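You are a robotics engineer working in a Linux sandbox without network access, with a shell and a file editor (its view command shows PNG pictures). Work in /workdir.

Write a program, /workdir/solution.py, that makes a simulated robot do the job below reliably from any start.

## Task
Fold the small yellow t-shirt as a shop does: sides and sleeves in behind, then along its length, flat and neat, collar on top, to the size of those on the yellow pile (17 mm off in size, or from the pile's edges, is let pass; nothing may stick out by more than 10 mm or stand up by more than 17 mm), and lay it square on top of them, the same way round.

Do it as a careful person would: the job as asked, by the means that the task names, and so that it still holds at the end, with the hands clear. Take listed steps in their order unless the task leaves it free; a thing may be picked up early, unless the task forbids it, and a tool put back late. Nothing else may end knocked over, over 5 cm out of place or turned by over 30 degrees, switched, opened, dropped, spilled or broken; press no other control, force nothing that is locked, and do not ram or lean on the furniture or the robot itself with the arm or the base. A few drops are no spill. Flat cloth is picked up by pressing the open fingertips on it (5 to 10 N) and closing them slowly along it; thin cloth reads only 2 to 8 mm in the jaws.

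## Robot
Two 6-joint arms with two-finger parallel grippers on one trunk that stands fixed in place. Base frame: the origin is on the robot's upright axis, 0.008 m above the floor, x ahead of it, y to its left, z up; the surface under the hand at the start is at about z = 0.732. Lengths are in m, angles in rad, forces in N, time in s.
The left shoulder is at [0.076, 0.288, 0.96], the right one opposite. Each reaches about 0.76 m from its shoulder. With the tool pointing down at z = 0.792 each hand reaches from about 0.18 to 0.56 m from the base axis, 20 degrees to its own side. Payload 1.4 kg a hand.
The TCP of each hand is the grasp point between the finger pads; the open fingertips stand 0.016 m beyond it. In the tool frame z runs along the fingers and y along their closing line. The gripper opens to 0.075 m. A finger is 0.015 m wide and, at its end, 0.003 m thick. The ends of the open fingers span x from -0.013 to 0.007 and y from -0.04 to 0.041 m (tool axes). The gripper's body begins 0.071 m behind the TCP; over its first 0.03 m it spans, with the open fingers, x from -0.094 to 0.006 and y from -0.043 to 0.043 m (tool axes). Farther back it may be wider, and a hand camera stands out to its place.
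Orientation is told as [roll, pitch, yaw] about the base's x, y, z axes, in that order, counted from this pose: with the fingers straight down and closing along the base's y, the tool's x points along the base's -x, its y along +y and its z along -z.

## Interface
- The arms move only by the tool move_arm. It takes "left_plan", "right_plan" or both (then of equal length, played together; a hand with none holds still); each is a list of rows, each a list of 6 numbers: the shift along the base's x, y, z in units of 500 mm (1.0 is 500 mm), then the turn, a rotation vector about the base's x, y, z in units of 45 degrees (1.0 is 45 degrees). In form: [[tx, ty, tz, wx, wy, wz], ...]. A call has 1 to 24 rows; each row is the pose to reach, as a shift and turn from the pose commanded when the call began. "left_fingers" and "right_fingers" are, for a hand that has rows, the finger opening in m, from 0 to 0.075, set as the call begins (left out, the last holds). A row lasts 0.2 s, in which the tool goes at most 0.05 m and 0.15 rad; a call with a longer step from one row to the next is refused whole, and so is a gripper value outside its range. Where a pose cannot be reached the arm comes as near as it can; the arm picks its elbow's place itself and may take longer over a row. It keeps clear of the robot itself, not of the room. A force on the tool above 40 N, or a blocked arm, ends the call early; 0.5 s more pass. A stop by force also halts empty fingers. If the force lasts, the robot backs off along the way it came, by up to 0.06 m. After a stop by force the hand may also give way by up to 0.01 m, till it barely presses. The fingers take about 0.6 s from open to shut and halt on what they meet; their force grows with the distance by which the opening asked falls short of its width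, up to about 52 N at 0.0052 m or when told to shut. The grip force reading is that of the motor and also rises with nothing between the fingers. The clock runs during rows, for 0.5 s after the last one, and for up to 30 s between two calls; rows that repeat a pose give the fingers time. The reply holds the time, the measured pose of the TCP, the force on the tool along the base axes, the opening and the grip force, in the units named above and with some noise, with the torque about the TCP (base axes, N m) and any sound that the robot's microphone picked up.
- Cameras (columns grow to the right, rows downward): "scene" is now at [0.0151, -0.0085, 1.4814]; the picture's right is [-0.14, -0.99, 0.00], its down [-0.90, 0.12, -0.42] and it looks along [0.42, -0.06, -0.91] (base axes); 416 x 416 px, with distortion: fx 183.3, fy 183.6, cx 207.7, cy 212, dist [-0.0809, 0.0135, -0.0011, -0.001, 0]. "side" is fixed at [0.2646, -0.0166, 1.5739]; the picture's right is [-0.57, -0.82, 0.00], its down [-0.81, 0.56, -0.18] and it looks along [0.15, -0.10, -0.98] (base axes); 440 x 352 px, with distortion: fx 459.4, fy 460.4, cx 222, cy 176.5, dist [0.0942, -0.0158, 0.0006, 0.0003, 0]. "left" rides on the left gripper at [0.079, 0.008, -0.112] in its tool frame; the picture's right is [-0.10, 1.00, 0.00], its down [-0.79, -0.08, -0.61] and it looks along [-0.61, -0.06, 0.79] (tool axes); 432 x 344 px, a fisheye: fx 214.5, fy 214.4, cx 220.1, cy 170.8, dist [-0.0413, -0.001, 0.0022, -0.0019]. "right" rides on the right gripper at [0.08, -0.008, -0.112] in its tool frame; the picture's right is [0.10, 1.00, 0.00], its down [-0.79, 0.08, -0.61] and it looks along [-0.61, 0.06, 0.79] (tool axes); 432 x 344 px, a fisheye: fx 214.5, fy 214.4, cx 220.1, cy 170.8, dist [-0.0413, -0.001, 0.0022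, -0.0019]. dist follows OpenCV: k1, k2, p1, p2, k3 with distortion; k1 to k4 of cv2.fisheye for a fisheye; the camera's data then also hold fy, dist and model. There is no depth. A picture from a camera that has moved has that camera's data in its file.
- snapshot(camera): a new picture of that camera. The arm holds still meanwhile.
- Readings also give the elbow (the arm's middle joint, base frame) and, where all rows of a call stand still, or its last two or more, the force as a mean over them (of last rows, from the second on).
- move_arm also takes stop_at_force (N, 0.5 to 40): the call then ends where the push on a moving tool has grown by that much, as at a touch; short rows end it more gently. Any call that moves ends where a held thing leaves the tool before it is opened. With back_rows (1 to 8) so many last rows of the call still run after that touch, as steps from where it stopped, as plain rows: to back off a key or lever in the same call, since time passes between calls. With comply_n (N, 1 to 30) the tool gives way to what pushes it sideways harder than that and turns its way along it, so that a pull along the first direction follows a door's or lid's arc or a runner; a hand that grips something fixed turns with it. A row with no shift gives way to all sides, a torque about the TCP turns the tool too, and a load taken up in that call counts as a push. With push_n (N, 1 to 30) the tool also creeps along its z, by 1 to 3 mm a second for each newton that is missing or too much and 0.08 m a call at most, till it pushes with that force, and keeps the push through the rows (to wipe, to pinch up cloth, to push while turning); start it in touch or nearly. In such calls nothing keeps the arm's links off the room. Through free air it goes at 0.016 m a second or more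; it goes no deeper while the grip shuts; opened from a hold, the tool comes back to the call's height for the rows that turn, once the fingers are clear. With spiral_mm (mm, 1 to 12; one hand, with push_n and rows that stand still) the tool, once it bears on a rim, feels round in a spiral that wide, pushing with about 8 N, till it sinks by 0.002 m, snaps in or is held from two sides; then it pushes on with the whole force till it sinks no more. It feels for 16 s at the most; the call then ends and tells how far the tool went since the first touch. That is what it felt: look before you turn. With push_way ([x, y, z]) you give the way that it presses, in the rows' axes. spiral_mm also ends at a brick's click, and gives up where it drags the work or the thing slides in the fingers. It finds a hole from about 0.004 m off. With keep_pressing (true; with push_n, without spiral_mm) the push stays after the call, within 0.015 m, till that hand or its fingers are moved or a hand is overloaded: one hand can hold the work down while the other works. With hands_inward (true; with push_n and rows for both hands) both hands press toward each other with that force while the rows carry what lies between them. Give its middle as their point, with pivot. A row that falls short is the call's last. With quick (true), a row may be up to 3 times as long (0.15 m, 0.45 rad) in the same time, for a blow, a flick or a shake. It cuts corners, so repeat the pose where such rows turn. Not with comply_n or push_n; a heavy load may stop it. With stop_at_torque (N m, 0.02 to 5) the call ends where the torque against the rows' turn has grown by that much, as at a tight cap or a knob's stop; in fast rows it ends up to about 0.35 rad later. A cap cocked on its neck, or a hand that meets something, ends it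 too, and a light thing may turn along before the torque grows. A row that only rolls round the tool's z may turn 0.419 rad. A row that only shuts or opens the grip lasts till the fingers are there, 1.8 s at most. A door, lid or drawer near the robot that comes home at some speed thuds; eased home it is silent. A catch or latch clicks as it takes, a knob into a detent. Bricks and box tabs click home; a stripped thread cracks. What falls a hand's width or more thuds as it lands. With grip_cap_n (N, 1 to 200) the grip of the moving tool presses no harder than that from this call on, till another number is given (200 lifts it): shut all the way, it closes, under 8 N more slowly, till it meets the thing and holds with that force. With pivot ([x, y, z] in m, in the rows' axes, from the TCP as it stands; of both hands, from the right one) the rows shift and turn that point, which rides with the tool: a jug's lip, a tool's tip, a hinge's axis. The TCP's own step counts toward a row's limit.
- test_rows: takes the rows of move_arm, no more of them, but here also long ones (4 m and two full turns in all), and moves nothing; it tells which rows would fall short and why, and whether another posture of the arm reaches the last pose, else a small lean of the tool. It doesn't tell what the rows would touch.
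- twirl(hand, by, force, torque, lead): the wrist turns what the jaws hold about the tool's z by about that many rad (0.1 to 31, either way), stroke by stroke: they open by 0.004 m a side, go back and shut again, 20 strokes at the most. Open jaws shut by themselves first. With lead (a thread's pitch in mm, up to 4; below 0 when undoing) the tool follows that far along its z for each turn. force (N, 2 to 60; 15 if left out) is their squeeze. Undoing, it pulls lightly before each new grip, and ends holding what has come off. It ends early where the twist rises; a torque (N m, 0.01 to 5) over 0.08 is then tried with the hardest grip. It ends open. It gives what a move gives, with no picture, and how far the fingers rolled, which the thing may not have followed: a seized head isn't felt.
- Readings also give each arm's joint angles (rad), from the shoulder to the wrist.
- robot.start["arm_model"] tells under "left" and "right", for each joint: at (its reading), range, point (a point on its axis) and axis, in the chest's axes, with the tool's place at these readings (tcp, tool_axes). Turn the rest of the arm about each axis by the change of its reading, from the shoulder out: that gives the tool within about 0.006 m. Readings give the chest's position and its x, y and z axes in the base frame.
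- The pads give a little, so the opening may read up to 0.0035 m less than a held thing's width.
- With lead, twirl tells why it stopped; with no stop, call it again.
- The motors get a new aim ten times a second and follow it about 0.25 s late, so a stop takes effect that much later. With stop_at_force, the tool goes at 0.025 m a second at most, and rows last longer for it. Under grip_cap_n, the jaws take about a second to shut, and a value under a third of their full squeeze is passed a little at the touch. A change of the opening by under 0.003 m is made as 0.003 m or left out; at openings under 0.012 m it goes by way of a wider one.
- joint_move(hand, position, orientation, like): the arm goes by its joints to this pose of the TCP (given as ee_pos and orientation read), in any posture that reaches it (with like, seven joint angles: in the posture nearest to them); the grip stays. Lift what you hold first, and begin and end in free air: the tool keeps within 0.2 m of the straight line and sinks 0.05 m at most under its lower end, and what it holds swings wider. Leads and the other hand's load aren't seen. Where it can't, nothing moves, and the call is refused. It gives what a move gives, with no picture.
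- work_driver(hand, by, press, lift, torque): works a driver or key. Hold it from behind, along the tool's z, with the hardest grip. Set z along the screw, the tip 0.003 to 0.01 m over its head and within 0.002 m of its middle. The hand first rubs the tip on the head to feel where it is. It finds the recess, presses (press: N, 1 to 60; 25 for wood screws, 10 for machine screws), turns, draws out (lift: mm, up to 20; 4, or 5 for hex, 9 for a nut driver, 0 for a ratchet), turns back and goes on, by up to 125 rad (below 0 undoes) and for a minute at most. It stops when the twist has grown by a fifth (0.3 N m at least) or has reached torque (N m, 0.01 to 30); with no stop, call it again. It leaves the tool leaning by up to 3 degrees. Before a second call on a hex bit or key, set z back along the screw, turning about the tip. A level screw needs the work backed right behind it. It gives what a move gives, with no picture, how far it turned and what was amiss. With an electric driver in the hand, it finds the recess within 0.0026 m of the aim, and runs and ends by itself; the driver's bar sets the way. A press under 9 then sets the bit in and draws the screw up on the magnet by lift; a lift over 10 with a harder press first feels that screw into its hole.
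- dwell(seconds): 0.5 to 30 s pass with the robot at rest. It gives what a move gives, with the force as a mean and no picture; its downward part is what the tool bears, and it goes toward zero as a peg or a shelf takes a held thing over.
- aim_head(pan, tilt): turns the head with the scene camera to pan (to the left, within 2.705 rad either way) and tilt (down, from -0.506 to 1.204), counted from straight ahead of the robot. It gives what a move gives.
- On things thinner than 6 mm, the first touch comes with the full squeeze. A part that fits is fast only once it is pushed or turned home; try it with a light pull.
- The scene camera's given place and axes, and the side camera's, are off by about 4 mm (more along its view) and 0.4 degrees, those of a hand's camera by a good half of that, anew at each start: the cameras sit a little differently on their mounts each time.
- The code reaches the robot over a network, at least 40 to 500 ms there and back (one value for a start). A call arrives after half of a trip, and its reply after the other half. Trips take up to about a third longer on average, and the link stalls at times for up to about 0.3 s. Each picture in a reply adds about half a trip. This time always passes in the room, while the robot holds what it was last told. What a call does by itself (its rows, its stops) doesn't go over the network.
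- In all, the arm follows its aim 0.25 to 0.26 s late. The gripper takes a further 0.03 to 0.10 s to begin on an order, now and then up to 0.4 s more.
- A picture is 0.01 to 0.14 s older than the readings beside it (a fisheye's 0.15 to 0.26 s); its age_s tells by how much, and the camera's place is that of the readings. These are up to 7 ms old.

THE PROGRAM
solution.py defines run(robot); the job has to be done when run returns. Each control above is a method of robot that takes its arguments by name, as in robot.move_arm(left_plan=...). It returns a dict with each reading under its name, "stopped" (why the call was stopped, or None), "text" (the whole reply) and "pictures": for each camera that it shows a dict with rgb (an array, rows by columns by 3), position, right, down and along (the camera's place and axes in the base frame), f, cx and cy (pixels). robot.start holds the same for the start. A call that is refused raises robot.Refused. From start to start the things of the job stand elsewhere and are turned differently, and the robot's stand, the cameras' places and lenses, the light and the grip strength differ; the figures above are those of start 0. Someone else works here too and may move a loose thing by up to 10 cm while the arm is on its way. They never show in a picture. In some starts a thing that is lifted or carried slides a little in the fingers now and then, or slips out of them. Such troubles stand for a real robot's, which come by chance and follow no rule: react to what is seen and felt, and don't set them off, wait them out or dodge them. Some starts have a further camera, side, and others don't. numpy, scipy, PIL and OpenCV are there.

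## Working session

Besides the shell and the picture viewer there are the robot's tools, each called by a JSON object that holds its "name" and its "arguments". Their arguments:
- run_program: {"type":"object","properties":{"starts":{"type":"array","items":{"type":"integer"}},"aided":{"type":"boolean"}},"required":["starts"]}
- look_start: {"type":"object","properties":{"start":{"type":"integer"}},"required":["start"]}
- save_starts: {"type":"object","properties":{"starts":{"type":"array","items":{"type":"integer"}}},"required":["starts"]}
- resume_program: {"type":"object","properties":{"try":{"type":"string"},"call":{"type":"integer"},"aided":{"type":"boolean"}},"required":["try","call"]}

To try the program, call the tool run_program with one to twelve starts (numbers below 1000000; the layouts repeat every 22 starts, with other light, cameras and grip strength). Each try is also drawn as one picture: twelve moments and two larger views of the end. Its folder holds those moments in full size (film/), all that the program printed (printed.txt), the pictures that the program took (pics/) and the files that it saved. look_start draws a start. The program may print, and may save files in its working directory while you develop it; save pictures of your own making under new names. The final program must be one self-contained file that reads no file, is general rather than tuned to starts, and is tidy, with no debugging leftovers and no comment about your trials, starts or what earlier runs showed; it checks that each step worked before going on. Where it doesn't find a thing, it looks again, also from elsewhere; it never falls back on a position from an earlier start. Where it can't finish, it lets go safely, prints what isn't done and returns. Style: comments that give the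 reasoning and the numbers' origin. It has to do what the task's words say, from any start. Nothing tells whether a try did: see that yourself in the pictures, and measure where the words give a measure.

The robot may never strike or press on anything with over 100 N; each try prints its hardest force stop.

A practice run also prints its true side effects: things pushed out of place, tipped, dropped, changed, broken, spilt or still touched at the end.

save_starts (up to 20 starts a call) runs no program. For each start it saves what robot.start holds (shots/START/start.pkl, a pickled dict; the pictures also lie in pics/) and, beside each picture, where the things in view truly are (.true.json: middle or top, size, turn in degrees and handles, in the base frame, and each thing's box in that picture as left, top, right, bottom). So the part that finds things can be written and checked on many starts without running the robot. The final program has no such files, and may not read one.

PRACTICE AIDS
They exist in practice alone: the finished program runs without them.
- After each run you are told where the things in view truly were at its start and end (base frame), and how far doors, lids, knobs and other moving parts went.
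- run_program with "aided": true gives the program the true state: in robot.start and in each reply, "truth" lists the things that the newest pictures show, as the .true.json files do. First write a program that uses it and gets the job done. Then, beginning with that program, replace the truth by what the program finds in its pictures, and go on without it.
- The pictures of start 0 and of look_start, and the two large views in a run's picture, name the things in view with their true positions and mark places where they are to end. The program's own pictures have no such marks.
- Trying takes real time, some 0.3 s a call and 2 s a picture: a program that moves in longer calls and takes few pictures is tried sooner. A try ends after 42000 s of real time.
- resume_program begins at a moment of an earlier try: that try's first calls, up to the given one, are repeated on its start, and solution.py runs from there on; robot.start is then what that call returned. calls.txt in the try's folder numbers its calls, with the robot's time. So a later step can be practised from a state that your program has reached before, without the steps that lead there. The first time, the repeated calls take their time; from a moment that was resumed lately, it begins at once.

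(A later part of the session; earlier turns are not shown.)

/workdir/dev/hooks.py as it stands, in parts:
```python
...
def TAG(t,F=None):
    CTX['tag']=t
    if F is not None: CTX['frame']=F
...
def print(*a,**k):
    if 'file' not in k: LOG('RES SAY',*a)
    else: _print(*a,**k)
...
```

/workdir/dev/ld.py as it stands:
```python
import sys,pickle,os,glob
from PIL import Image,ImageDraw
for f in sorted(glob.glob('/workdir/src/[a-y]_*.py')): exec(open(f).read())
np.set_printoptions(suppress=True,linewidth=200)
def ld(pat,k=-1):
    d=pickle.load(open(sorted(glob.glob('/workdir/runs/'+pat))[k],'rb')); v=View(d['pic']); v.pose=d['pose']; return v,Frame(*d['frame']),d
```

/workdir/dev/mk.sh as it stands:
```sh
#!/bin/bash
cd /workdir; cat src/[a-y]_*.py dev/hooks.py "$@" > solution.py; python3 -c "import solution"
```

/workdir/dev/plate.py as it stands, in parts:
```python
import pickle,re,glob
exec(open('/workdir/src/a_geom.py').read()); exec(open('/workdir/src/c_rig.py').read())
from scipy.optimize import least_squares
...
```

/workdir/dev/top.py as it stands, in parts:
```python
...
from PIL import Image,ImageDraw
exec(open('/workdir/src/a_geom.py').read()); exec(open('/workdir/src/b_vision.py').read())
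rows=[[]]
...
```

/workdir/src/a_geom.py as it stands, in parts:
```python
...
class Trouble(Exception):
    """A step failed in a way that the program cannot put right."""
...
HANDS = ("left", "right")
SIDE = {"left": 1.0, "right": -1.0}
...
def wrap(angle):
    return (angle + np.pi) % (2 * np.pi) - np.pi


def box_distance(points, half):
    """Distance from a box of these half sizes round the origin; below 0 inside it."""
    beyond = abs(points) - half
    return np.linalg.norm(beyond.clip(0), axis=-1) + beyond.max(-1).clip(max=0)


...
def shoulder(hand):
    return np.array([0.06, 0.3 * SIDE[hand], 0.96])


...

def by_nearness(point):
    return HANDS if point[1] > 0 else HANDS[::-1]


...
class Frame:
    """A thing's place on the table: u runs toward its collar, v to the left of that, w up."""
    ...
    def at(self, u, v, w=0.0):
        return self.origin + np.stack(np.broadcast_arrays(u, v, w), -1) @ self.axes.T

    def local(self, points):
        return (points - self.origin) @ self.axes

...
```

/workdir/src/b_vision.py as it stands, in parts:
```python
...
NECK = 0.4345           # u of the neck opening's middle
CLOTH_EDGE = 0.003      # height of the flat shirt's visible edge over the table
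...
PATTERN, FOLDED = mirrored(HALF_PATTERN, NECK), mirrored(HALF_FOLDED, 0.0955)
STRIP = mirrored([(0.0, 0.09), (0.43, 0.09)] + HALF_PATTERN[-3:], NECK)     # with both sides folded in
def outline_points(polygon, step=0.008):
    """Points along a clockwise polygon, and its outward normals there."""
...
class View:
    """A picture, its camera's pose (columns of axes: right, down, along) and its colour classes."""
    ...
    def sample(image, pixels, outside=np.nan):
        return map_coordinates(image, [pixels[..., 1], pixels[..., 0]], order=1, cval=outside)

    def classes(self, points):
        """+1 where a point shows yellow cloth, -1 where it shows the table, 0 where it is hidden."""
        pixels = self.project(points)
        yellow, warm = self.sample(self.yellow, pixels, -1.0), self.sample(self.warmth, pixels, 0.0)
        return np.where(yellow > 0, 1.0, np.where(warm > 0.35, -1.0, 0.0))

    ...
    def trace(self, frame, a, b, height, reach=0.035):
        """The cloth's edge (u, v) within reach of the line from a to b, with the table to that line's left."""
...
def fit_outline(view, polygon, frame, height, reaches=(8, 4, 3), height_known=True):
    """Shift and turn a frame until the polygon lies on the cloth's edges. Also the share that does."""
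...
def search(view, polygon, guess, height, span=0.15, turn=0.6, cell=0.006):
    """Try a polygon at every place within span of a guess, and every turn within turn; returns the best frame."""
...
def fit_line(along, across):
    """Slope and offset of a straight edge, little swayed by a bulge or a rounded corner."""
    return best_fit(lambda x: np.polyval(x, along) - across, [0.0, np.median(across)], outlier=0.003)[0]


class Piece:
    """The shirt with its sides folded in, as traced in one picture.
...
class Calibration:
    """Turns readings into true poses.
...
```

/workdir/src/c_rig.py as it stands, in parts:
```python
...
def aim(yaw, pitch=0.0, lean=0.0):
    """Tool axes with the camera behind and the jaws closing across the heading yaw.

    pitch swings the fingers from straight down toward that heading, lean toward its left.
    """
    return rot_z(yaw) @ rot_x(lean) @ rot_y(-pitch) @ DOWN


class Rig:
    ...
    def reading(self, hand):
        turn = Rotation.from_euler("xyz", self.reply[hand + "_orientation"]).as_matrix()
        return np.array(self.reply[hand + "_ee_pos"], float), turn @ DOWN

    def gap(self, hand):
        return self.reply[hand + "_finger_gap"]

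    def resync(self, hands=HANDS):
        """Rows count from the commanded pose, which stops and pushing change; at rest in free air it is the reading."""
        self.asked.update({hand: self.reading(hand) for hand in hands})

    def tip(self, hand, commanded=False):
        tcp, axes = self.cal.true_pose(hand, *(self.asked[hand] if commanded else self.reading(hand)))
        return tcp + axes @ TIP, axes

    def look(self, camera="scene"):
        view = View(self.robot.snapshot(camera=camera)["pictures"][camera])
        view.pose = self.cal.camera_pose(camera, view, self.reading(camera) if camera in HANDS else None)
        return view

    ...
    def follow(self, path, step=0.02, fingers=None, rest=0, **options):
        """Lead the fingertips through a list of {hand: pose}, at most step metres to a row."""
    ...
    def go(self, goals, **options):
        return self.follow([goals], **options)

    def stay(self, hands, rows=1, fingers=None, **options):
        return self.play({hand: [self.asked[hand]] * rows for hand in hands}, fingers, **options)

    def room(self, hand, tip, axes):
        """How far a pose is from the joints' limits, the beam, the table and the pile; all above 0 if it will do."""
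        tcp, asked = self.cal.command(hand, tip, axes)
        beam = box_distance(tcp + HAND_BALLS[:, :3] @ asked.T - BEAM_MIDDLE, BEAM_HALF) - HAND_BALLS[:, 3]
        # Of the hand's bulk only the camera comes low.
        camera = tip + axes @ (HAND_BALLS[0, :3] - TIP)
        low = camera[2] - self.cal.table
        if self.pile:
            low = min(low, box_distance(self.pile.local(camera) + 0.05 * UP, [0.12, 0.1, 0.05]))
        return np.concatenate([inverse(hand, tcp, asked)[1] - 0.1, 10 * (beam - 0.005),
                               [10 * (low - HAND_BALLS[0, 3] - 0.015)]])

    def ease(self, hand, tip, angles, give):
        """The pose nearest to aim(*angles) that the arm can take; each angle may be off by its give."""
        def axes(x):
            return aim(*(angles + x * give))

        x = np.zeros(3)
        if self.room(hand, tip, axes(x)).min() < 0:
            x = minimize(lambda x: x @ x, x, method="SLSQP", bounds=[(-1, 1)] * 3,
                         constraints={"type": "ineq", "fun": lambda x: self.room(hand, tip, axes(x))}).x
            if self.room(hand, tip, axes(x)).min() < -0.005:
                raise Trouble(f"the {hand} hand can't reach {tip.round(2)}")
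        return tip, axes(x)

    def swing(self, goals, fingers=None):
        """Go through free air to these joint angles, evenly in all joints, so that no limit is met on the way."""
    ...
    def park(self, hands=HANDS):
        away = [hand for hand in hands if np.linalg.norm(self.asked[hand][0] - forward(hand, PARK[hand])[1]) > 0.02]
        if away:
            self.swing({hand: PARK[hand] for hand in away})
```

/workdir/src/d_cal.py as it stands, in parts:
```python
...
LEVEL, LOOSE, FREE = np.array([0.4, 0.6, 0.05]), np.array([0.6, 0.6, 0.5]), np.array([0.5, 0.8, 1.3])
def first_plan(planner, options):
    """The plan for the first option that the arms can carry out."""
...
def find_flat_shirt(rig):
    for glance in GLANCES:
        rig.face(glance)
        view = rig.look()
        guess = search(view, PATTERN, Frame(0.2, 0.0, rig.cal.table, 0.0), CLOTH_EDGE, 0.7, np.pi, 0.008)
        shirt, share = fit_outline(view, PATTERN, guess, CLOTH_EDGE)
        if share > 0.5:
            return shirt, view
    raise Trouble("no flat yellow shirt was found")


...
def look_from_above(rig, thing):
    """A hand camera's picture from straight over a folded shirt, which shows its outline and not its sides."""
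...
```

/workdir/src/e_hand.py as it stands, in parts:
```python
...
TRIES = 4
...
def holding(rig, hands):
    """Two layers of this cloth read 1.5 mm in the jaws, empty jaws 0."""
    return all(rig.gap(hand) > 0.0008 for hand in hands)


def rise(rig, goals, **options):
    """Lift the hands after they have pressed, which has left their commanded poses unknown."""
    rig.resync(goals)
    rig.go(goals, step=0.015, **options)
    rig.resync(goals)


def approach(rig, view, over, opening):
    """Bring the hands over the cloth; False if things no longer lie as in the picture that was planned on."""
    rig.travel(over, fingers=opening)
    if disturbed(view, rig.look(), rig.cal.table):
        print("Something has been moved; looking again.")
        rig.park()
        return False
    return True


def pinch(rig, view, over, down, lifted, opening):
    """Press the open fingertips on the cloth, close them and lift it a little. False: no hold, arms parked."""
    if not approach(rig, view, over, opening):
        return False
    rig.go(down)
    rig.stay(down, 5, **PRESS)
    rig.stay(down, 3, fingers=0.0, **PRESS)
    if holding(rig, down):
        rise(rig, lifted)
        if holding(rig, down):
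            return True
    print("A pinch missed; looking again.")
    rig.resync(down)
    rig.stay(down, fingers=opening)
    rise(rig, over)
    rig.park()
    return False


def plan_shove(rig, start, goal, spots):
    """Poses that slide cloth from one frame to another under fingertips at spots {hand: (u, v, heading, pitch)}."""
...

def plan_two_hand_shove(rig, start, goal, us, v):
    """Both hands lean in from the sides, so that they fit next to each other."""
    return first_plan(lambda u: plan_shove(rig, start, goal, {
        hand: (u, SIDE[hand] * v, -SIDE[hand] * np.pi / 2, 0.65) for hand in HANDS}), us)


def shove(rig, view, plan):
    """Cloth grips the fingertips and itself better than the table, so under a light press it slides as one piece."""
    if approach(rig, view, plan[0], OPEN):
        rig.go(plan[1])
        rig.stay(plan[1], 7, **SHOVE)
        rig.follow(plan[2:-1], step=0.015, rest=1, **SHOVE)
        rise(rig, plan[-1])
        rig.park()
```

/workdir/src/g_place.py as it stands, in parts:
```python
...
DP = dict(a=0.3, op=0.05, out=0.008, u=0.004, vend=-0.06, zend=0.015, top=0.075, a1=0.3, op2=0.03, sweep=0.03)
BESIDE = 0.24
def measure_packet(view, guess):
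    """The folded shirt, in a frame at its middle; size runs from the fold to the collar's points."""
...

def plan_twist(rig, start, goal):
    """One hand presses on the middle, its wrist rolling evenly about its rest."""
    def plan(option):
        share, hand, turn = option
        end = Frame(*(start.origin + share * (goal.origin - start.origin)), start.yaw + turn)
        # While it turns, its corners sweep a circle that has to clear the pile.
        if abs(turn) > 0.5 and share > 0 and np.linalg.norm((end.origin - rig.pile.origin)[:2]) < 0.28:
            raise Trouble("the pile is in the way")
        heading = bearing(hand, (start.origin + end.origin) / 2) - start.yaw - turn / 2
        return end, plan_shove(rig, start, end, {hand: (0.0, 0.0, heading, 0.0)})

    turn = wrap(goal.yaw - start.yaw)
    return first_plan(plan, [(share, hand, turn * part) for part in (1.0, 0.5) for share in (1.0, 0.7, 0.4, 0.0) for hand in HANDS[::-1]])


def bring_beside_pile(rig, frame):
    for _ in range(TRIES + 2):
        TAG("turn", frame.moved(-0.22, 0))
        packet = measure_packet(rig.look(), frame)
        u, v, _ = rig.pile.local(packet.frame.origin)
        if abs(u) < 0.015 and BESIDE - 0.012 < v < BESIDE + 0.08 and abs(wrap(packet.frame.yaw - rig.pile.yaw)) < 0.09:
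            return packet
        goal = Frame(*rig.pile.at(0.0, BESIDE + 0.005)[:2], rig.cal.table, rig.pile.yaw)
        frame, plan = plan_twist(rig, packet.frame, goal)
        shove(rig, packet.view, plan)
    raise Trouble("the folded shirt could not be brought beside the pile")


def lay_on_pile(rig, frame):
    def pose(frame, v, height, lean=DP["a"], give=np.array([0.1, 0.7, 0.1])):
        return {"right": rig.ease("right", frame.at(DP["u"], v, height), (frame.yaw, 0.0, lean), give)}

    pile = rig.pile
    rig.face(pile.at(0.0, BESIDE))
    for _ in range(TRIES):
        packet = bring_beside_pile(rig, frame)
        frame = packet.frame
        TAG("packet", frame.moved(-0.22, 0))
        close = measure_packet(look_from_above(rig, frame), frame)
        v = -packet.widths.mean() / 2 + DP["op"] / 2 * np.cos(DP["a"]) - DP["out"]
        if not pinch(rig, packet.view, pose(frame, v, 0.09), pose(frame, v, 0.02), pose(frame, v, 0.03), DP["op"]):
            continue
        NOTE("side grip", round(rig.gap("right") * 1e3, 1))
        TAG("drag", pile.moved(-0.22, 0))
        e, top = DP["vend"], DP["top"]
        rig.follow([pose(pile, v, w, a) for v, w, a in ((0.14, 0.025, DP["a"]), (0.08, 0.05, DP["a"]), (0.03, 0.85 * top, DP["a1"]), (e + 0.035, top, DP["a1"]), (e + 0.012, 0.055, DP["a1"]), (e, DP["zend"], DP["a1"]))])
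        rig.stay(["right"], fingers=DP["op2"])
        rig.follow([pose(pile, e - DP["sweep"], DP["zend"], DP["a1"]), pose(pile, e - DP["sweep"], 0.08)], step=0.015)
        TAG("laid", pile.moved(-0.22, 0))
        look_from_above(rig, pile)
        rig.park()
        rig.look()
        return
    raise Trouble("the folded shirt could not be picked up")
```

```bash
cd /workdir && python3 - <<'EOF'
s=open('src/c_rig.py').read()
s=s.replace('''    def room(self, hand, tip, axes):''','''    def room(self, hand, tip, axes, clear=0.015):''')
s=s.replace("HAND_BALLS[0, 3] - 0.015)]])","HAND_BALLS[0, 3] - clear)]])")
s=s.replace("def ease(self, hand, tip, angles, give):","def ease(self, hand, tip, angles, give, clear=0.015):")
s=s.replace('''            return aim(*(angles + x * give))

        x = np.zeros(3)
        if self.room(hand, tip, axes(x)).min() < 0:
            x = minimize(lambda x: x @ x, x, method="SLSQP", bounds=[(-1, 1)] * 3,
                         constraints={"type": "ineq", "fun": lambda x: self.room(hand, tip, axes(x))}).x
            if self.room(hand, tip, axes(x)).min() < -0.005:
''','''            return aim(*(angles + x * give))

        def room(x):
            return self.room(hand, tip, axes(x), clear)

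        x = np.zeros(3)
        if room(x).min() < 0:
            x = minimize(lambda x: x @ x, x, method="SLSQP", bounds=[(-1, 1)] * 3,
                         constraints={"type": "ineq", "fun": room}).x
            if room(x).min() < -0.005:
''')
open('src/c_rig.py','w').write(s)

s=open('src/e_hand.py').read()
a=s.index('def rise('); b=s.index('def approach(')
s=s[:a]+'''def rise(rig, goals):
    """Lift the hands after a press. That has lowered their command, to about 8 mm under what they bore on."""
    def note_height(under):
        for hand in goals:
            tcp, axes = rig.asked[hand]
            rig.asked[hand] = np.append(tcp[:2], rig.reading(hand)[0][2] - under), axes

    note_height(0.008)
    rig.go(goals, step=0.015)
    note_height(0.0)


'''+s[b:]
s=s.replace('''    rig.resync(down)
    rig.stay(down, fingers=opening)''','''    rig.stay(down, fingers=opening)''')
a=s.index('def plan_two_hand_shove('); b=s.index('def shove(')
s=s[:a]+s[b:]+'''

def bring_within_reach(rig, view, shirt, outline, reach, overhang):
    """Slide the shirt with both hands, no farther than needed, to where reach(frame) raises no Trouble.

    Returns the frame aimed at, or None if the shirt can stay. overhang is how far it may leave the bare table.
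    """
    def plan(place):
        if box_distance(rig.pile.local(place.at(*rim.T))[:, :2], [0.11, 0.09]).min() < 0.02:
            raise Trouble("the pile is in the way")
        reach(place.moved(0.012, 0.0))      # a shove is good to about a centimetre
        # The hands lean in from the sides, so that they fit next to each other.
        return place, first_plan(lambda u: plan_shove(rig, shirt, place, {
            hand: (u, 0.72 * v, -SIDE[hand] * np.pi / 2, 0.65) for hand, v in zip(HANDS, outline[[0, -1], 1])}),
            (0.22, 0.19, 0.16, 0.13, 0.1, 0.07))

    def cost(place):
        off = View.sample(off_table, place.at(*rim.T)[:, 1::-1] / 0.005 + [160, 0], 1.0).max()
        return np.linalg.norm(place.at(*rim.T) - shirt.at(*rim.T), axis=1).max() + 3 * max(0.0, off - overhang)

    try:
        reach(shirt)
        return None
    except Trouble:
        rim = outline_points(outline, 0.03)[0]
    grid = Frame(0, -0.8, rig.cal.table, 0).at(0.005 * np.arange(200)[:, None], 0.005 * np.arange(320))
    off_table = 0.005 * cv2.distanceTransform(np.uint8(view.classes(grid) == 0), cv2.DIST_L2, 3)
    places = [shirt.moved(u, v, turn) for u in np.arange(-0.24, 0.11, 0.01) for v in np.arange(-0.24, 0.25, 0.02)
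              for turn in (0.0, -shirt.yaw / 2, -shirt.yaw)]
    place, steps = first_plan(plan, sorted(places, key=cost))
    NOTE("shove", shirt.local(place.origin)[:2] * 1e3, np.degrees(place.yaw - shirt.yaw), place.origin[:2] * 1e3)
    shove(rig, view, steps)
    return place
'''
open('src/e_hand.py','w').write(s)
s=open('src/c_rig.py').read()
s=s.replace('''        x = np.zeros(3)
        if room(x).min() < 0:
            x = minimize(lambda x: x @ x, x, method="SLSQP", bounds=[(-1, 1)] * 3,
                         constraints={"type": "ineq", "fun": room}).x
            if room(x).min() < -0.005:
                raise Trouble(f"the {hand} hand can't reach {tip.round(2)}")
''','''        x = np.zeros(3)
        if room(x).min() < 0 and distance(hand, tip) < 0.78:
            x = minimize(lambda x: x @ x, x, method="SLSQP", bounds=[(-1, 1)] * 3,
                         constraints={"type": "ineq", "fun": room}, options={"maxiter": 25}).x
        if room(x).min() < -0.005:
            raise Trouble(f"the {hand} hand can't reach {tip.round(2)}")
''')
open('src/c_rig.py','w').write(s)
s=open('src/a_geom.py').read()
s=s.replace('''def by_nearness''','''def distance(hand, point):
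    return np.linalg.norm((point - shoulder(hand))[:2])


def by_nearness''')
open('src/a_geom.py','w').write(s)
EOF
cat > src/f_fold.py <<'EOF'


# ---------------------------------------------------------------------------
# Folding
# ---------------------------------------------------------------------------

WIDTH, LENGTH = 0.181, 0.219
SLEEVE_SLANT = 0.55
CUFF = np.array([0.311, 0.245])
SP = dict(op=0.04, line=0.094, ua=-0.02, ub=-0.01, du=0.016, h=0.04, hend=0.016, a1=0.15, sweep=0.04, op2=0.022, rho1=0.5, edge=0.085)
CP = dict(op=0.044, inset=0.021, h0=1.0, h1=2.0, hend=0.03, a1=0.2, sweep=0.03, op2=0.022, draw=0.08, top=0.2, dv=0.0, end=0.0)


def cuff_point(depth):
    return CUFF + depth * np.array([np.sin(SLEEVE_SLANT), -np.cos(SLEEVE_SLANT)])


def sleeve_pose(rig, hand, shirt, side, place, height, s, give):
    heading = shirt.yaw + side * (SLEEVE_SLANT - (SLEEVE_SLANT + SP["rho1"]) * s)
    return {hand: rig.ease(hand, shirt.at(place[0], side * place[1], height),
                           (heading, 0.45 + 0.1 * s, side * SP["a1"] * s), give, 0.015 + 0.022 * s)}


def sleeve_hand(rig, shirt, side):
    """The hand that reaches both the cuff and the place where it is to lie."""
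    def check(hand):
        if distance(hand, shirt.at(0.32, side * 0.23)) > 0.63 or distance(hand, shirt.at(0.34, -side * 0.035)) > 0.675:
            raise Trouble("a sleeve is out of reach")
        sleeve_pose(rig, hand, shirt, side, (0.32, 0.23), 0.008, 0, LEVEL)
        sleeve_pose(rig, hand, shirt, side, (0.335, -0.085), 0.016, 1, LOOSE)
        return hand

    return first_plan(check, by_nearness([0, side]))


def fold_side(rig, view, shirt, outline, side, floor):
    """Carry one cuff over the back, which takes that side along. Returns the shirt's frame, or None without a hold."""
    def pose(*where):
        return sleeve_pose(rig, hand, shirt, side, *where)

    hand, grip, low = sleeve_hand(rig, shirt, side), cuff_point(SP["op"] / 2 - 0.004), floor + SP["hend"]
    if not pinch(rig, view, pose(grip, 0.07, 0, FREE), pose(grip, 0.008, 0, LEVEL), pose(grip, 0.018, 0, LOOSE), SP["op"]):
        return None
    before = shirt
    shirt, share = fit_outline(rig.look(), outline, shirt, CLOTH_EDGE)
    held = shirt.local(rig.tip(hand)[0])[:2] * [1, side]
    NOTE("pinched", side, hand[0], round(rig.gap(hand) * 1e3, 1), (before.local(shirt.at(0.33, side * 0.21))[:2] - [0.33, side * 0.21]) * 1e3, np.degrees(shirt.yaw - before.yaw), held * 1e3)
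    travel, arc = 2 * (held[1] - SP["line"]), []
    for s in np.linspace(0.15, 1, 12):
        over = (1 - np.cos(np.pi * s)) / 2
        end = held + [np.interp(over, [0, 0.35, 0.65, 0.9], [0, SP["ua"], SP["ub"], SP["du"]]), -travel * over]
        arc.append(pose(end, SP["h"] * np.sin(np.pi * s) + low, s, LOOSE))
    rig.follow(arc, step=0.045)
    if not holding(rig, [hand]):
        print("The cuff slipped out.")
    for _ in range(2):
        edge = rig.look().trace(shirt, *[(0.02, side * 0.1), (0.25, side * 0.1)][::side], 0.005, 0.045)
        if len(edge) < 15:
            break
        hem, chest = side * np.polyval(fit_line(*edge.T), [0.02, 0.25]) - SP["edge"]
        NOTE("edge", np.array([hem, chest]) * 1e3, len(edge))
        if max(hem, chest) < 0.003:
            break
        end = end + np.clip([1.2 * (hem - max(chest, 0.0)), 2 * chest], 0.0, 0.015) * [1, -1]
        rig.go(pose(end, low, 1, FREE))
    off = end - SP["sweep"] * np.array([np.sin(SP["rho1"]), np.cos(SP["rho1"])])
    rig.stay([hand], fingers=SP["op2"])
    rig.follow([pose(off, low, 1, LOOSE), pose(off, low + 0.03, 1, LOOSE)], step=0.012)
    rig.go(pose(end, low + 0.08, 1, FREE), step=0.03)
    rig.park()
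    return shirt


def fold_sides(rig):
    for _ in range(TRIES + 2):
        shirt, view = find_flat_shirt(rig)
        TAG("side", shirt)
        if bring_within_reach(rig, view, shirt, PATTERN, lambda f: [sleeve_hand(rig, f, side) for side in (-1, 1)], 0.0):
            continue
        shirt = fold_side(rig, view, shirt, PATTERN, -1, 0.0)
        if shirt:
            break
    else:
        raise Trouble("the right sleeve could not be picked up")
    half = np.vstack([PATTERN[:13], STRIP[-2:]])
    for _ in range(TRIES):
        view = rig.look()
        shirt, share = fit_outline(view, PATTERN[:13], search(view, half, shirt, CLOTH_EDGE), CLOTH_EDGE)
        TAG("side2", shirt)
        if bring_within_reach(rig, view, shirt, half, lambda f: sleeve_hand(rig, f, 1), 0.0):
            continue
        edge = view.trace(shirt, (0.41, -0.09), (0.01, -0.09), CLOTH_EDGE)
        outline = np.vstack([PATTERN[:13], edge[::6], [(-0.002, edge[-1, 1])]])
        moved = fold_side(rig, view, shirt, outline, 1, 0.006)
        if moved:
            return moved
    raise Trouble("the left sleeve could not be picked up")


def find_strip(rig, guess):
    """The shirt with both sides folded in, in a frame that puts its neck where the pattern has it."""
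    TAG("strip", guess)
    view = rig.look()
    strip = Piece(view, search(view, STRIP, guess, 0.008), 0.0, 0.445, 0.008)
    neck = strip.far[abs(strip.far[:, 1]) < 0.022, 0]
    if len(neck) < 3:
        raise Trouble("the collar can't be made out")
    strip = Piece(view, strip.frame.moved(np.median(neck) - NECK - 0.001, 0.0), 0.0, 0.445, 0.008)
    NOTE("strip", strip.widths * 1e3, *[SIDE[h] * 1e3 * np.interp([0.02, 0.12, 0.22, 0.32, 0.40], *strip.sides[h][::int(SIDE[h])].T) for h in HANDS], guess.local(strip.frame.at(0.42, 0))[:2] * 1e3)
    return strip


def shoulder_poses(rig, strip, us, v, height, s, give):
    heading = CP["h0"] + (CP["h1"] - CP["h0"]) * min(1.0, 2 * s)
    return {hand: rig.ease(hand, strip.at(u, SIDE[hand] * v, height),
                           (strip.yaw - SIDE[hand] * heading, 0.65, -SIDE[hand] * CP["a1"] * s), give)
            for hand, u in zip(HANDS, us + np.zeros(2))}


def fold_length(rig, frame):
    """Take both shoulders and lay the collar half back over the hem half, which brings the front up."""
    def reach(place):
        if max(distance(hand, place.at(0.422, 0.07 * SIDE[hand])) for hand in HANDS) > 0.635 or place.origin[0] < 0.17:
            raise Trouble("a shoulder is out of reach")
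        shoulder_poses(rig, place, 0.422, 0.07, 0.012, 0, LEVEL)

    for _ in range(TRIES + 2):
        strip = find_strip(rig, frame)
        TAG("len", strip.frame)
        frame = bring_within_reach(rig, strip.view, strip.frame, STRIP, reach, 0.02)
        if frame:
            continue
        frame = strip.frame
        v = strip.widths[1] / 2 - CP["inset"]
        edges = np.interp([v, -v], *strip.far[::-1, ::-1].T).clip(0.41, 0.445)
        grips = edges - (CP["op"] / 2 - 0.003) * np.sin(CP["h0"])
        take = [shoulder_poses(rig, frame, grips, v + 0.02, 0.07, 0, FREE),
                shoulder_poses(rig, frame, grips, v, 0.012, 0, LEVEL),
                shoulder_poses(rig, frame, grips, v, 0.025, 0.05, LOOSE)]
        if not pinch(rig, strip.view, *take, CP["op"]):
            continue
        # Lifting draws the hem along by about half the height; it has to end on the table, in sight.
        us = np.arange(-0.05, 0.12, 0.005)
        hidden = (strip.view.classes(frame.at(us[:, None], [-0.11, 0.11])) == 0).any(1)
        pull = np.clip(max(us[hidden], default=-0.1) + 0.04 - CP["draw"] / 2, 0.005, 0.07)
        NOTE("shoulders", edges * 1e3, [round(rig.gap(h) * 1e3, 1) for h in HANDS], "pull", pull * 1e3, frame.origin[:2] * 1e3)
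        path = [shoulder_poses(rig, frame, grips + pull * s, v, CP["draw"] * (0.3 + 0.7 * s), 0.1 * s, FREE) for s in (0.3, 0.6, 1.0)]
        frame, skew = frame.moved(pull + CP["draw"] / 2, 0.0), grips - grips.mean()
        start, end = grips.mean() - CP["draw"] / 2, CP["end"]
        path += [shoulder_poses(rig, frame, start + (end - start) * np.sin(a) + skew * (1 - np.sin(a)), v + CP["dv"] * np.sin(a),
                                CP["hend"] + (CP["draw"] + 0.02 - CP["hend"]) * np.cos(a), 0.1 + 0.9 * np.sin(a), FREE if a < 0.5 else LOOSE)
                 for a in np.linspace(0.15, np.pi / 2, 11)]
        v += CP["dv"]
        rig.follow(path, step=0.045)
        TAG("cend", frame.moved(0.305, 0, np.pi))
        for _ in range(3):
            fold = rig.look().trace(frame, (0.19, 0.06), (0.19, -0.06), 0.014)
            if len(fold) < 4:
                break
            short = CP["top"] - (np.median(fold[:, 0]) - end)
            NOTE("fold", end * 1e3, short * 1e3, len(fold), np.degrees(fit_line(*fold.T[::-1])[0]))
            if short < 0.003:
                break
            end -= min(2 * short, 0.03)
            rig.go(shoulder_poses(rig, frame, end, v, CP["hend"], 1, LOOSE))
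        rig.stay(HANDS, fingers=CP["op2"])
        rig.follow([shoulder_poses(rig, frame, end - CP["sweep"] * np.sin(CP["h1"]), v - CP["sweep"] * np.cos(CP["h1"]), CP["hend"] + z, 1, LOOSE) for z in (0.0, 0.03)], step=0.012)
        rig.go(shoulder_poses(rig, frame, end + 0.04, v + 0.03, 0.13, 1, FREE), step=0.03)
        rig.park()
        return frame.moved(end + CP["top"] - LENGTH / 2, 0.0, np.pi)
    raise Trouble("the shoulders could not be picked up")
EOF
python3 - <<'EOF'
s=open('/workdir/src/g_place.py').read()
s=s.replace('''def plan_twist(''','''def locate_packet(view, guess):
    frame, share = fit_outline(view, FOLDED * 1.04, search(view, FOLDED * 1.04, guess, 0.012, turn=0.7), 0.012, (5, 4))
    NOTE("located", share * 100, guess.local(frame.origin)[:2] * 1e3, np.degrees(wrap(frame.yaw - guess.yaw)))
    return frame


def plan_twist(''')
s=s.replace('''        packet = measure_packet(rig.look(), frame)
        u, v, _ = rig.pile.local(packet.frame.origin)
        if abs(u) < 0.015 and BESIDE - 0.012 < v < BESIDE + 0.08 and abs(wrap(packet.frame.yaw - rig.pile.yaw)) < 0.09:
            return packet
''','''        view = rig.look()
        frame = locate_packet(view, frame)
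        u, v, _ = rig.pile.local(frame.origin)
        if abs(u) < 0.015 and BESIDE - 0.012 < v < BESIDE + 0.08 and abs(wrap(frame.yaw - rig.pile.yaw)) < 0.09:
            return frame, view
''')
s=s.replace('''plan_twist(rig, packet.frame, goal)
        shove(rig, packet.view, plan)''','''plan_twist(rig, frame, goal)
        shove(rig, view, plan)''')
s=s.replace('''        packet = bring_beside_pile(rig, frame)
        frame = packet.frame
        TAG("packet", frame.moved(-0.22, 0))
        close = measure_packet(look_from_above(rig, frame), frame)
''','''        frame, view = bring_beside_pile(rig, frame)
        TAG("packet", frame.moved(-0.22, 0))
        packet = measure_packet(look_from_above(rig, frame), frame)
        frame = packet.frame
''').replace("pinch(rig, packet.view,","pinch(rig, view,")
open('/workdir/src/g_place.py','w').write(s)
EOF
ls shots/0 shots/0/pics; cat > dev/feas.py <<'EOF'
exec(open('/workdir/dev/ld.py').read())
import time
class R0(Rig):
    def __init__(s): s.cal=Calibration(); s.pile=None
L=pickle.load(open('/workdir/state/lay.pkl','rb'))
def NOTE(t,a,b,c): o.extend([a.round(),round(b),c.round()])
def shove(*a): pass
def T(f):
    try: return f()
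    except Trouble as e: o.append('NO:'+str(e)[-22:])
def reach(place):
    if max(distance(hand, place.at(0.422, 0.07 * SIDE[hand])) for hand in HANDS) > 0.635 or place.origin[0] < 0.17: raise Trouble("a shoulder is out of reach")
    shoulder_poses(rig, place, 0.422, 0.07, 0.012, 0, LEVEL)
for s in range(22):
    F,P=[Frame(*f) for f in L[s]]; rig=R0(); rig.cal.table=F.origin[2]; rig.pile=P; t=time.time(); o=[s]
    g=glob.glob(f'/workdir/runs/029_start{s}/v*side.pkl')
    view=ld(f'029_start{s}/v*side.pkl',0)[0] if g else ld('029_start4/v*side.pkl',0)[0]
    F=T(lambda:bring_within_reach(rig,view,F,PATTERN,lambda f:[sleeve_hand(rig,f,side) for side in(-1,1)],0)) or F
    o.append(T(lambda:''.join(sleeve_hand(rig,F,side)[0] for side in(-1,1)))); o.append(round(time.time()-t,1))
    F=T(lambda:bring_within_reach(rig,view,F,STRIP,reach,0.02)) or F
    us=np.arange(-0.05,0.12,0.005); hidden=(view.classes(F.at(us[:,None],[-0.11,0.11]))==0).any(1); pull=np.clip(max(us[hidden],default=-0.1),0.005,0.07)
    T(lambda:[shoulder_poses(rig,F,0.42+pull*s,0.067,0.08*(0.3+0.7*s),0.1*s,FREE) for s in(0.3,0.6,1)])
    T(lambda:shoulder_poses(rig,F,pull+0.04-0.03-0.03,0.08,0.03,1,LOOSE))
    print(*o,'pull',round(pull,3),round(time.time()-t,1))
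EOF
python3 dev/feas.py
```

```text
shots/0:
pics
start.pkl

shots/0/pics:
000_left.json
000_left.png
000_left.true.json
000_right.json
000_right.png
000_right.true.json
000_scene.json
000_scene.png
000_scene.true.json
000_side.json
000_side.png
000_side.true.json
0 [ 0. 20.] 0 [257. -53.] rl 0.3 [-50.  -0.] 0 [208. -60.] pull 0.02 0.6
1 [-30.  60.] 0 [234. 176.] ll 0.2 [-70. -80.] -8 [176.  86.] pull 0.07 0.6
2 [-20. -20.] 0 [243.  42.] rl 1.4 [-30.  -0.] 0 [213.  45.] pull 0.005 1.6
3 rl 0.1 [-30. -20.] 0 [214.  16.] pull 0.005 0.4
4 rl 0.0 pull 0.005 0.1
5 rl 0.0 [-20.  -0.] 2 [197. -26.] pull 0.005 0.3
6 [-70. 100.] 0 [256. 197.] ll 0.3 [ -90. -180.] -5 [196.   5.] pull 0.06 0.8
7 [-20.  -0.] 0 [208. 128.] ll 0.2 [-40. -40.] -1 [169.  86.] NO:reach [0.17 0.17 0.77] pull 0.02 0.4
8 rl 0.1 [-30.  -0.] 0 [215.  54.] pull 0.005 0.4
9 rl 0.0 NO:ch [ 0.17 -0.02  0.76] pull 0.015 0.1
10 [-90.  60.] 0 [222.  92.] ll 0.5 [-50.  40.] -25 [159. 107.] pull 0.07 0.8
11 rl 0.0 pull 0.005 0.1
12 [-70. -40.] 1 [ 218. -135.] rr 2.7 [-40.  60.] 0 [178. -75.] pull 0.035 3.0
13 rl 0.2 [-70.  -0.] 9 [195.  30.] pull 0.015 0.4
14 [-20.  40.] 0 [268. -30.] rl 0.9 [-60.  20.] -4 [206. -19.] pull 0.005 1.2
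15 [-30.  60.] 0 [261.  -3.] rl 1.4 [-50. -20.] 11 [208. -14.] pull 0.06 1.7
16 rl 0.1 pull 0.01 0.2
17 [-10.  40.] 0 [226. 152.] ll 1.6 [-40. -40.] 0 [183. 115.] pull 0.025 1.8
18 [-30. -20.] 0 [240.  23.] rl 0.3 [-50.  -0.] -5 [191.  15.] pull 0.015 0.5
19 rl 0.1 pull 0.005 0.2
20 ll 0.0 [ -50. -140.] -4 [191.  60.] pull 0.035 0.3
21 [  0. -40.] 0 [249.  89.] rl 0.9 [-50.  20.] 0 [207. 123.] pull 0.025 1.2
```

```bash
cd /workdir && python3 - <<'EOF'
s=open('/workdir/src/f_fold.py').read()
s=s.replace('''        hidden = (strip.view.classes(frame.at(us[:, None], [-0.11, 0.11])) == 0).any(1)
''','''        beside = frame.at(us[:, None], [-0.11, 0.11])
        hidden = ((strip.view.classes(beside) == 0) | (beside[..., 0] < 0.215)).any(1)
''').replace("line=0.094","line=0.097")
open('/workdir/src/f_fold.py','w').write(s)
EOF
cat > dev/v.py <<'EOF'
VAR={4:dict(DP=dict(a1=0.8,sweep=0.02)),
 7:dict(DP=dict(op=0.06,out=0.006)),
 9:dict(DP=dict(a1=0.8,sweep=0.02,top=0.09)),
 11:dict(CP=dict(dv=-0.004),DP=dict(op=0.06,a=0.45,a1=0.8,sweep=0.02)),
 12:dict(SP=dict(op=0.03,sweep=0.03),CP=dict(op=0.036),DP=dict(top=0.09)),
 13:dict(CP=dict(draw=0.06),DP=dict(top=0.09,a1=0.55)),
 15:dict(SP=dict(op=0.034,sweep=0.035),CP=dict(dv=-0.004)),
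 20:dict(CP=dict(inset=0.026),DP=dict(op=0.065,a=0.2,a1=0.55))}
EOF
dev/mk.sh dev/v.py
```

```text
(no output)
```

{"name": "run_program", "arguments": {"starts": [0,1,4,6,7,9,10,11,12,13,15,20], "aided": true}}

```text
start 0: the program ran to its end; ended at 211 s after 107 calls; force stops 0; side effects: none; picture: runs/031_start0/film.png
truly, at the start (base frame, m): small yellow t-shirt middle [0.489, -0.038, 0.734], its own corners (two of the hem, then the upper outer ends) [[0.285, -0.237, 0.733], [0.235, 0.092, 0.734], [0.564, 0.229, 0.735], [0.641, -0.27, 0.735]], the middle of its top edge [0.689, -0.007, 0.733], 100% lying open; folded yellow t-shirt middle [0.349, -0.512, 0.763], turned -117.0 degrees; folded yellow t-shirt middle [0.358, -0.51, 0.742], turned -119.0 degrees
truly, at the end (base frame, m): small yellow t-shirt middle [0.346, -0.496, 0.786], its own corners (two of the hem, then the upper outer ends) [[0.459, -0.481, 0.78], [0.394, -0.593, 0.779], [0.352, -0.465, 0.78], [0.36, -0.546, 0.791]], the middle of its top edge [0.437, -0.551, 0.78], 26% lying open; folded yellow t-shirt middle [0.346, -0.517, 0.763], turned -116.0 degrees; folded yellow t-shirt middle [0.358, -0.51, 0.742], turned -119.0 degrees

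start 1: the program ran to its end; ended at 235 s after 110 calls; force stops 0; side effects: none; picture: runs/031_start1/film.png
truly, at the start (base frame, m): small yellow t-shirt middle [0.501, 0.154, 0.733], its own corners (two of the hem, then the upper outer ends) [[0.296, -0.044, 0.733], [0.248, 0.285, 0.733], [0.578, 0.42, 0.734], [0.651, -0.079, 0.734]], the middle of its top edge [0.702, 0.183, 0.733], 100% lying open; folded yellow t-shirt middle [0.5, -0.231, 0.762], turned -101.0 degrees; folded yellow t-shirt middle [0.508, -0.226, 0.741], turned -104.0 degrees
truly, at the end (base frame, m): small yellow t-shirt middle [0.495, -0.216, 0.786], its own corners (two of the hem, then the upper outer ends) [[0.599, -0.185, 0.779], [0.583, -0.249, 0.778], [0.486, -0.22, 0.778], [0.512, -0.26, 0.792]], the middle of its top edge [0.597, -0.238, 0.784], 27% lying open

start 4: the program ran to its end; ended at 182 s after 90 calls; force stops 0; side effects: none; picture: runs/031_start4/film.png
truly, at the start (base frame, m): small yellow t-shirt middle [0.431, -0.02, 0.745], its own corners (two of the hem, then the upper outer ends) [[0.196, -0.182, 0.744], [0.203, 0.151, 0.744], [0.55, 0.229, 0.744], [0.54, -0.275, 0.745]], the middle of its top edge [0.634, -0.025, 0.744], 100% lying open; folded yellow t-shirt middle [0.369, -0.49, 0.773], turned -87.0 degrees; folded yellow t-shirt middle [0.381, -0.483, 0.752], turned -90.0 degrees
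truly, at the end (base frame, m): small yellow t-shirt middle [0.378, -0.401, 0.78], its own corners (two of the hem, then the upper outer ends) [[0.398, -0.236, 0.748], [0.492, -0.39, 0.745], [0.404, -0.431, 0.785], [0.429, -0.385, 0.767]], the middle of its top edge [0.464, -0.488, 0.786], 36% lying open; folded yellow t-shirt middle [0.369, -0.491, 0.773], turned -87.0 degrees; folded yellow t-shirt middle [0.381, -0.483, 0.752], turned -90.0 degrees

start 6: the program ran to its end; ended at 223 s after 112 calls; force stops 0; side effects: none; picture: runs/031_start6/film.png
truly, at the start (base frame, m): small yellow t-shirt middle [0.57, 0.146, 0.737], its own corners (two of the hem, then the upper outer ends) [[0.367, -0.055, 0.736], [0.315, 0.274, 0.737], [0.643, 0.413, 0.737], [0.722, -0.085, 0.737]], the middle of its top edge [0.77, 0.178, 0.736], 100% lying open
truly, at the end (base frame, m): small yellow t-shirt middle [0.574, -0.29, 0.79], its own corners (two of the hem, then the upper outer ends) [[0.669, -0.229, 0.78], [0.675, -0.323, 0.781], [0.557, -0.29, 0.787], [0.614, -0.342, 0.798]], the middle of its top edge [0.644, -0.288, 0.79], 25% lying open

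start 7: the program ran to its end; ended at 189 s after 97 calls; force stops 0; side effects: none; picture: runs/031_start7/film.png
truly, at the start (base frame, m): small yellow t-shirt middle [0.46, 0.137, 0.745], its own corners (two of the hem, then the upper outer ends) [[0.234, -0.038, 0.745], [0.221, 0.295, 0.745], [0.564, 0.394, 0.746], [0.584, -0.11, 0.746]], the middle of its top edge [0.662, 0.145, 0.745], 100% lying open; folded yellow t-shirt middle [0.431, -0.325, 0.774], turned -55.0 degrees; folded yellow t-shirt middle [0.437, -0.315, 0.753], turned -57.0 degrees
truly, at the end (base frame, m): small yellow t-shirt middle [0.279, -0.113, 0.756], its own corners (two of the hem, then the upper outer ends) [[0.322, -0.008, 0.749], [0.387, -0.075, 0.751], [0.256, -0.112, 0.752], [0.329, -0.122, 0.757]], the middle of its top edge [0.364, -0.063, 0.749], 25% lying open; folded yellow t-shirt middle [0.431, -0.325, 0.774], turned -55.0 degrees; folded yellow t-shirt middle [0.437, -0.315, 0.753], turned -57.0 degrees

start 9: the program ran to its end; ended at 185 s after 89 calls; force stops 0; side effects: none; picture: runs/031_start9/film.png
truly, at the start (base frame, m): small yellow t-shirt middle [0.408, 0.053, 0.738], its own corners (two of the hem, then the upper outer ends) [[0.171, -0.105, 0.737], [0.183, 0.227, 0.737], [0.532, 0.301, 0.738], [0.513, -0.203, 0.738]], the middle of its top edge [0.611, 0.045, 0.737], 100% lying open; folded yellow t-shirt middle [0.388, -0.402, 0.766], turned -98.0 degrees; folded yellow t-shirt middle [0.398, -0.404, 0.745], turned -101.0 degrees
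truly, at the end (base frame, m): small yellow t-shirt middle [0.408, -0.313, 0.771], its own corners (two of the hem, then the upper outer ends) [[0.478, -0.173, 0.744], [0.53, -0.274, 0.745], [0.447, -0.365, 0.778], [0.467, -0.271, 0.746]], the middle of its top edge [0.482, -0.396, 0.779], 34% lying open; folded yellow t-shirt middle [0.388, -0.402, 0.766], turned -98.0 degrees; folded yellow t-shirt middle [0.398, -0.404, 0.745], turned -101.0 degrees

start 10: the program ran to its end; ended at 220 s after 97 calls; force stops 0; side effects: none; picture: runs/031_start10/film.png
truly, at the start (base frame, m): small yellow t-shirt middle [0.538, 0.174, 0.741], its own corners (two of the hem, then the upper outer ends) [[0.399, -0.075, 0.74], [0.258, 0.227, 0.741], [0.535, 0.451, 0.741], [0.749, -0.006, 0.741]], the middle of its top edge [0.722, 0.26, 0.74], 100% lying open; folded yellow t-shirt middle [0.432, -0.294, 0.77], turned -81.0 degrees; folded yellow t-shirt middle [0.441, -0.29, 0.748], turned -83.0 degrees
truly, at the end (base frame, m): small yellow t-shirt middle [0.495, 0.044, 0.751], its own corners (two of the hem, then the upper outer ends) [[0.27, 0.0, 0.74], [0.435, 0.167, 0.745], [0.591, -0.005, 0.757], [0.57, 0.072, 0.76]], the middle of its top edge [0.632, 0.08, 0.74], 42% lying open

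start 11: the program ran to its end; ended at 144 s after 77 calls; force stops 0; side effects: none; picture: runs/031_start11/film.png
truly, at the start (base frame, m): small yellow t-shirt middle [0.441, -0.026, 0.735], its own corners (two of the hem, then the upper outer ends) [[0.208, -0.191, 0.735], [0.211, 0.142, 0.735], [0.558, 0.225, 0.736], [0.554, -0.279, 0.736]], the middle of its top edge [0.644, -0.028, 0.735], 100% lying open; folded yellow t-shirt middle [0.302, -0.443, 0.764], turned -85.0 degrees; folded yellow t-shirt middle [0.314, -0.433, 0.743], turned -88.0 degrees
truly, at the end (base frame, m): small yellow t-shirt middle [0.274, -0.187, 0.746], its own corners (two of the hem, then the upper outer ends) [[0.372, -0.148, 0.74], [0.371, -0.225, 0.738], [0.257, -0.184, 0.739], [0.315, -0.233, 0.753]], the middle of its top edge [0.375, -0.177, 0.741], 25% lying open; folded yellow t-shirt middle [0.302, -0.443, 0.764], turned -85.0 degrees; folded yellow t-shirt middle [0.314, -0.433, 0.743], turned -88.0 degrees

start 12: the program ran to its end; ended at 248 s after 115 calls; force stops 0; side effects: none; picture: runs/031_start12/film.png
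truly, at the start (base frame, m): small yellow t-shirt middle [0.52, -0.101, 0.738], its own corners (two of the hem, then the upper outer ends) [[0.285, -0.263, 0.738], [0.292, 0.07, 0.738], [0.64, 0.149, 0.739], [0.629, -0.355, 0.738]], the middle of its top edge [0.723, -0.105, 0.737], 100% lying open; folded yellow t-shirt middle [0.384, -0.537, 0.767], turned -82.0 degrees; folded yellow t-shirt middle [0.394, -0.53, 0.746], turned -85.0 degrees
truly, at the end (base frame, m): small yellow t-shirt middle [0.452, 0.001, 0.743], its own corners (two of the hem, then the upper outer ends) [[0.233, -0.064, 0.742], [0.233, 0.052, 0.742], [0.573, -0.062, 0.75], [0.572, 0.07, 0.741]], the middle of its top edge [0.647, 0.001, 0.737], 49% lying open; folded yellow t-shirt middle [0.384, -0.537, 0.767], turned -82.0 degrees; folded yellow t-shirt middle [0.394, -0.53, 0.746], turned -85.0 degrees

start 13: the program ran to its end; ended at 290 s after 133 calls; force stops 0; side effects: none; picture: runs/031_start13/film.png
truly, at the start (base frame, m): small yellow t-shirt middle [0.483, -0.062, 0.75], its own corners (two of the hem, then the upper outer ends) [[0.211, -0.15, 0.75], [0.313, 0.167, 0.75], [0.669, 0.144, 0.751], [0.515, -0.337, 0.751]], the middle of its top edge [0.676, -0.124, 0.75], 100% lying open; folded yellow t-shirt middle [0.396, -0.555, 0.779], turned -128.0 degrees; folded yellow t-shirt middle [0.405, -0.553, 0.758], turned -131.0 degrees
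truly, at the end (base frame, m): small yellow t-shirt middle [0.411, -0.531, 0.801], its own corners (two of the hem, then the upper outer ends) [[0.519, -0.562, 0.796], [0.466, -0.616, 0.796], [0.443, -0.541, 0.795], [0.415, -0.572, 0.808]], the middle of its top edge [0.48, -0.598, 0.803], 27% lying open; folded yellow t-shirt middle [0.396, -0.555, 0.779], turned -128.0 degrees; folded yellow t-shirt middle [0.405, -0.553, 0.758], turned -131.0 degrees

start 15: the program ran to its end; ended at 214 s after 108 calls; force stops 0; side effects: none; picture: runs/031_start15/film.png
truly, at the start (base frame, m): small yellow t-shirt middle [0.507, -0.111, 0.736], its own corners (two of the hem, then the upper outer ends) [[0.248, -0.232, 0.735], [0.31, 0.096, 0.735], [0.667, 0.115, 0.736], [0.572, -0.381, 0.736]], the middle of its top edge [0.706, -0.149, 0.735], 100% lying open; folded yellow t-shirt middle [0.356, -0.585, 0.764], turned -126.0 degrees; folded yellow t-shirt middle [0.365, -0.582, 0.743], turned -129.0 degrees
truly, at the end (base frame, m): small yellow t-shirt middle [0.36, -0.566, 0.787], its own corners (two of the hem, then the upper outer ends) [[0.487, -0.575, 0.777], [0.416, -0.667, 0.781], [0.37, -0.555, 0.78], [0.359, -0.626, 0.795]], the middle of its top edge [0.44, -0.619, 0.781], 27% lying open; folded yellow t-shirt middle [0.354, -0.587, 0.764], turned -126.0 degrees; folded yellow t-shirt middle [0.365, -0.582, 0.743], turned -129.0 degrees

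start 20: the program ran to its end; ended at 271 s after 119 calls; force stops 0; side effects: none; picture: runs/031_start20/film.png
truly, at the start (base frame, m): small yellow t-shirt middle [0.46, 0.221, 0.74], its own corners (two of the hem, then the upper outer ends) [[0.242, 0.037, 0.739], [0.217, 0.369, 0.739], [0.555, 0.482, 0.74], [0.594, -0.021, 0.74]], the middle of its top edge [0.662, 0.237, 0.739], 100% lying open; folded yellow t-shirt middle [0.497, -0.31, 0.768], turned -80.0 degrees; folded yellow t-shirt middle [0.507, -0.305, 0.747], turned -83.0 degrees
truly, at the end (base frame, m): small yellow t-shirt middle [0.491, -0.3, 0.792], its own corners (two of the hem, then the upper outer ends) [[0.582, -0.227, 0.786], [0.588, -0.349, 0.786], [0.508, -0.264, 0.784], [0.527, -0.342, 0.797]], the middle of its top edge [0.593, -0.298, 0.787], 27% lying open
```

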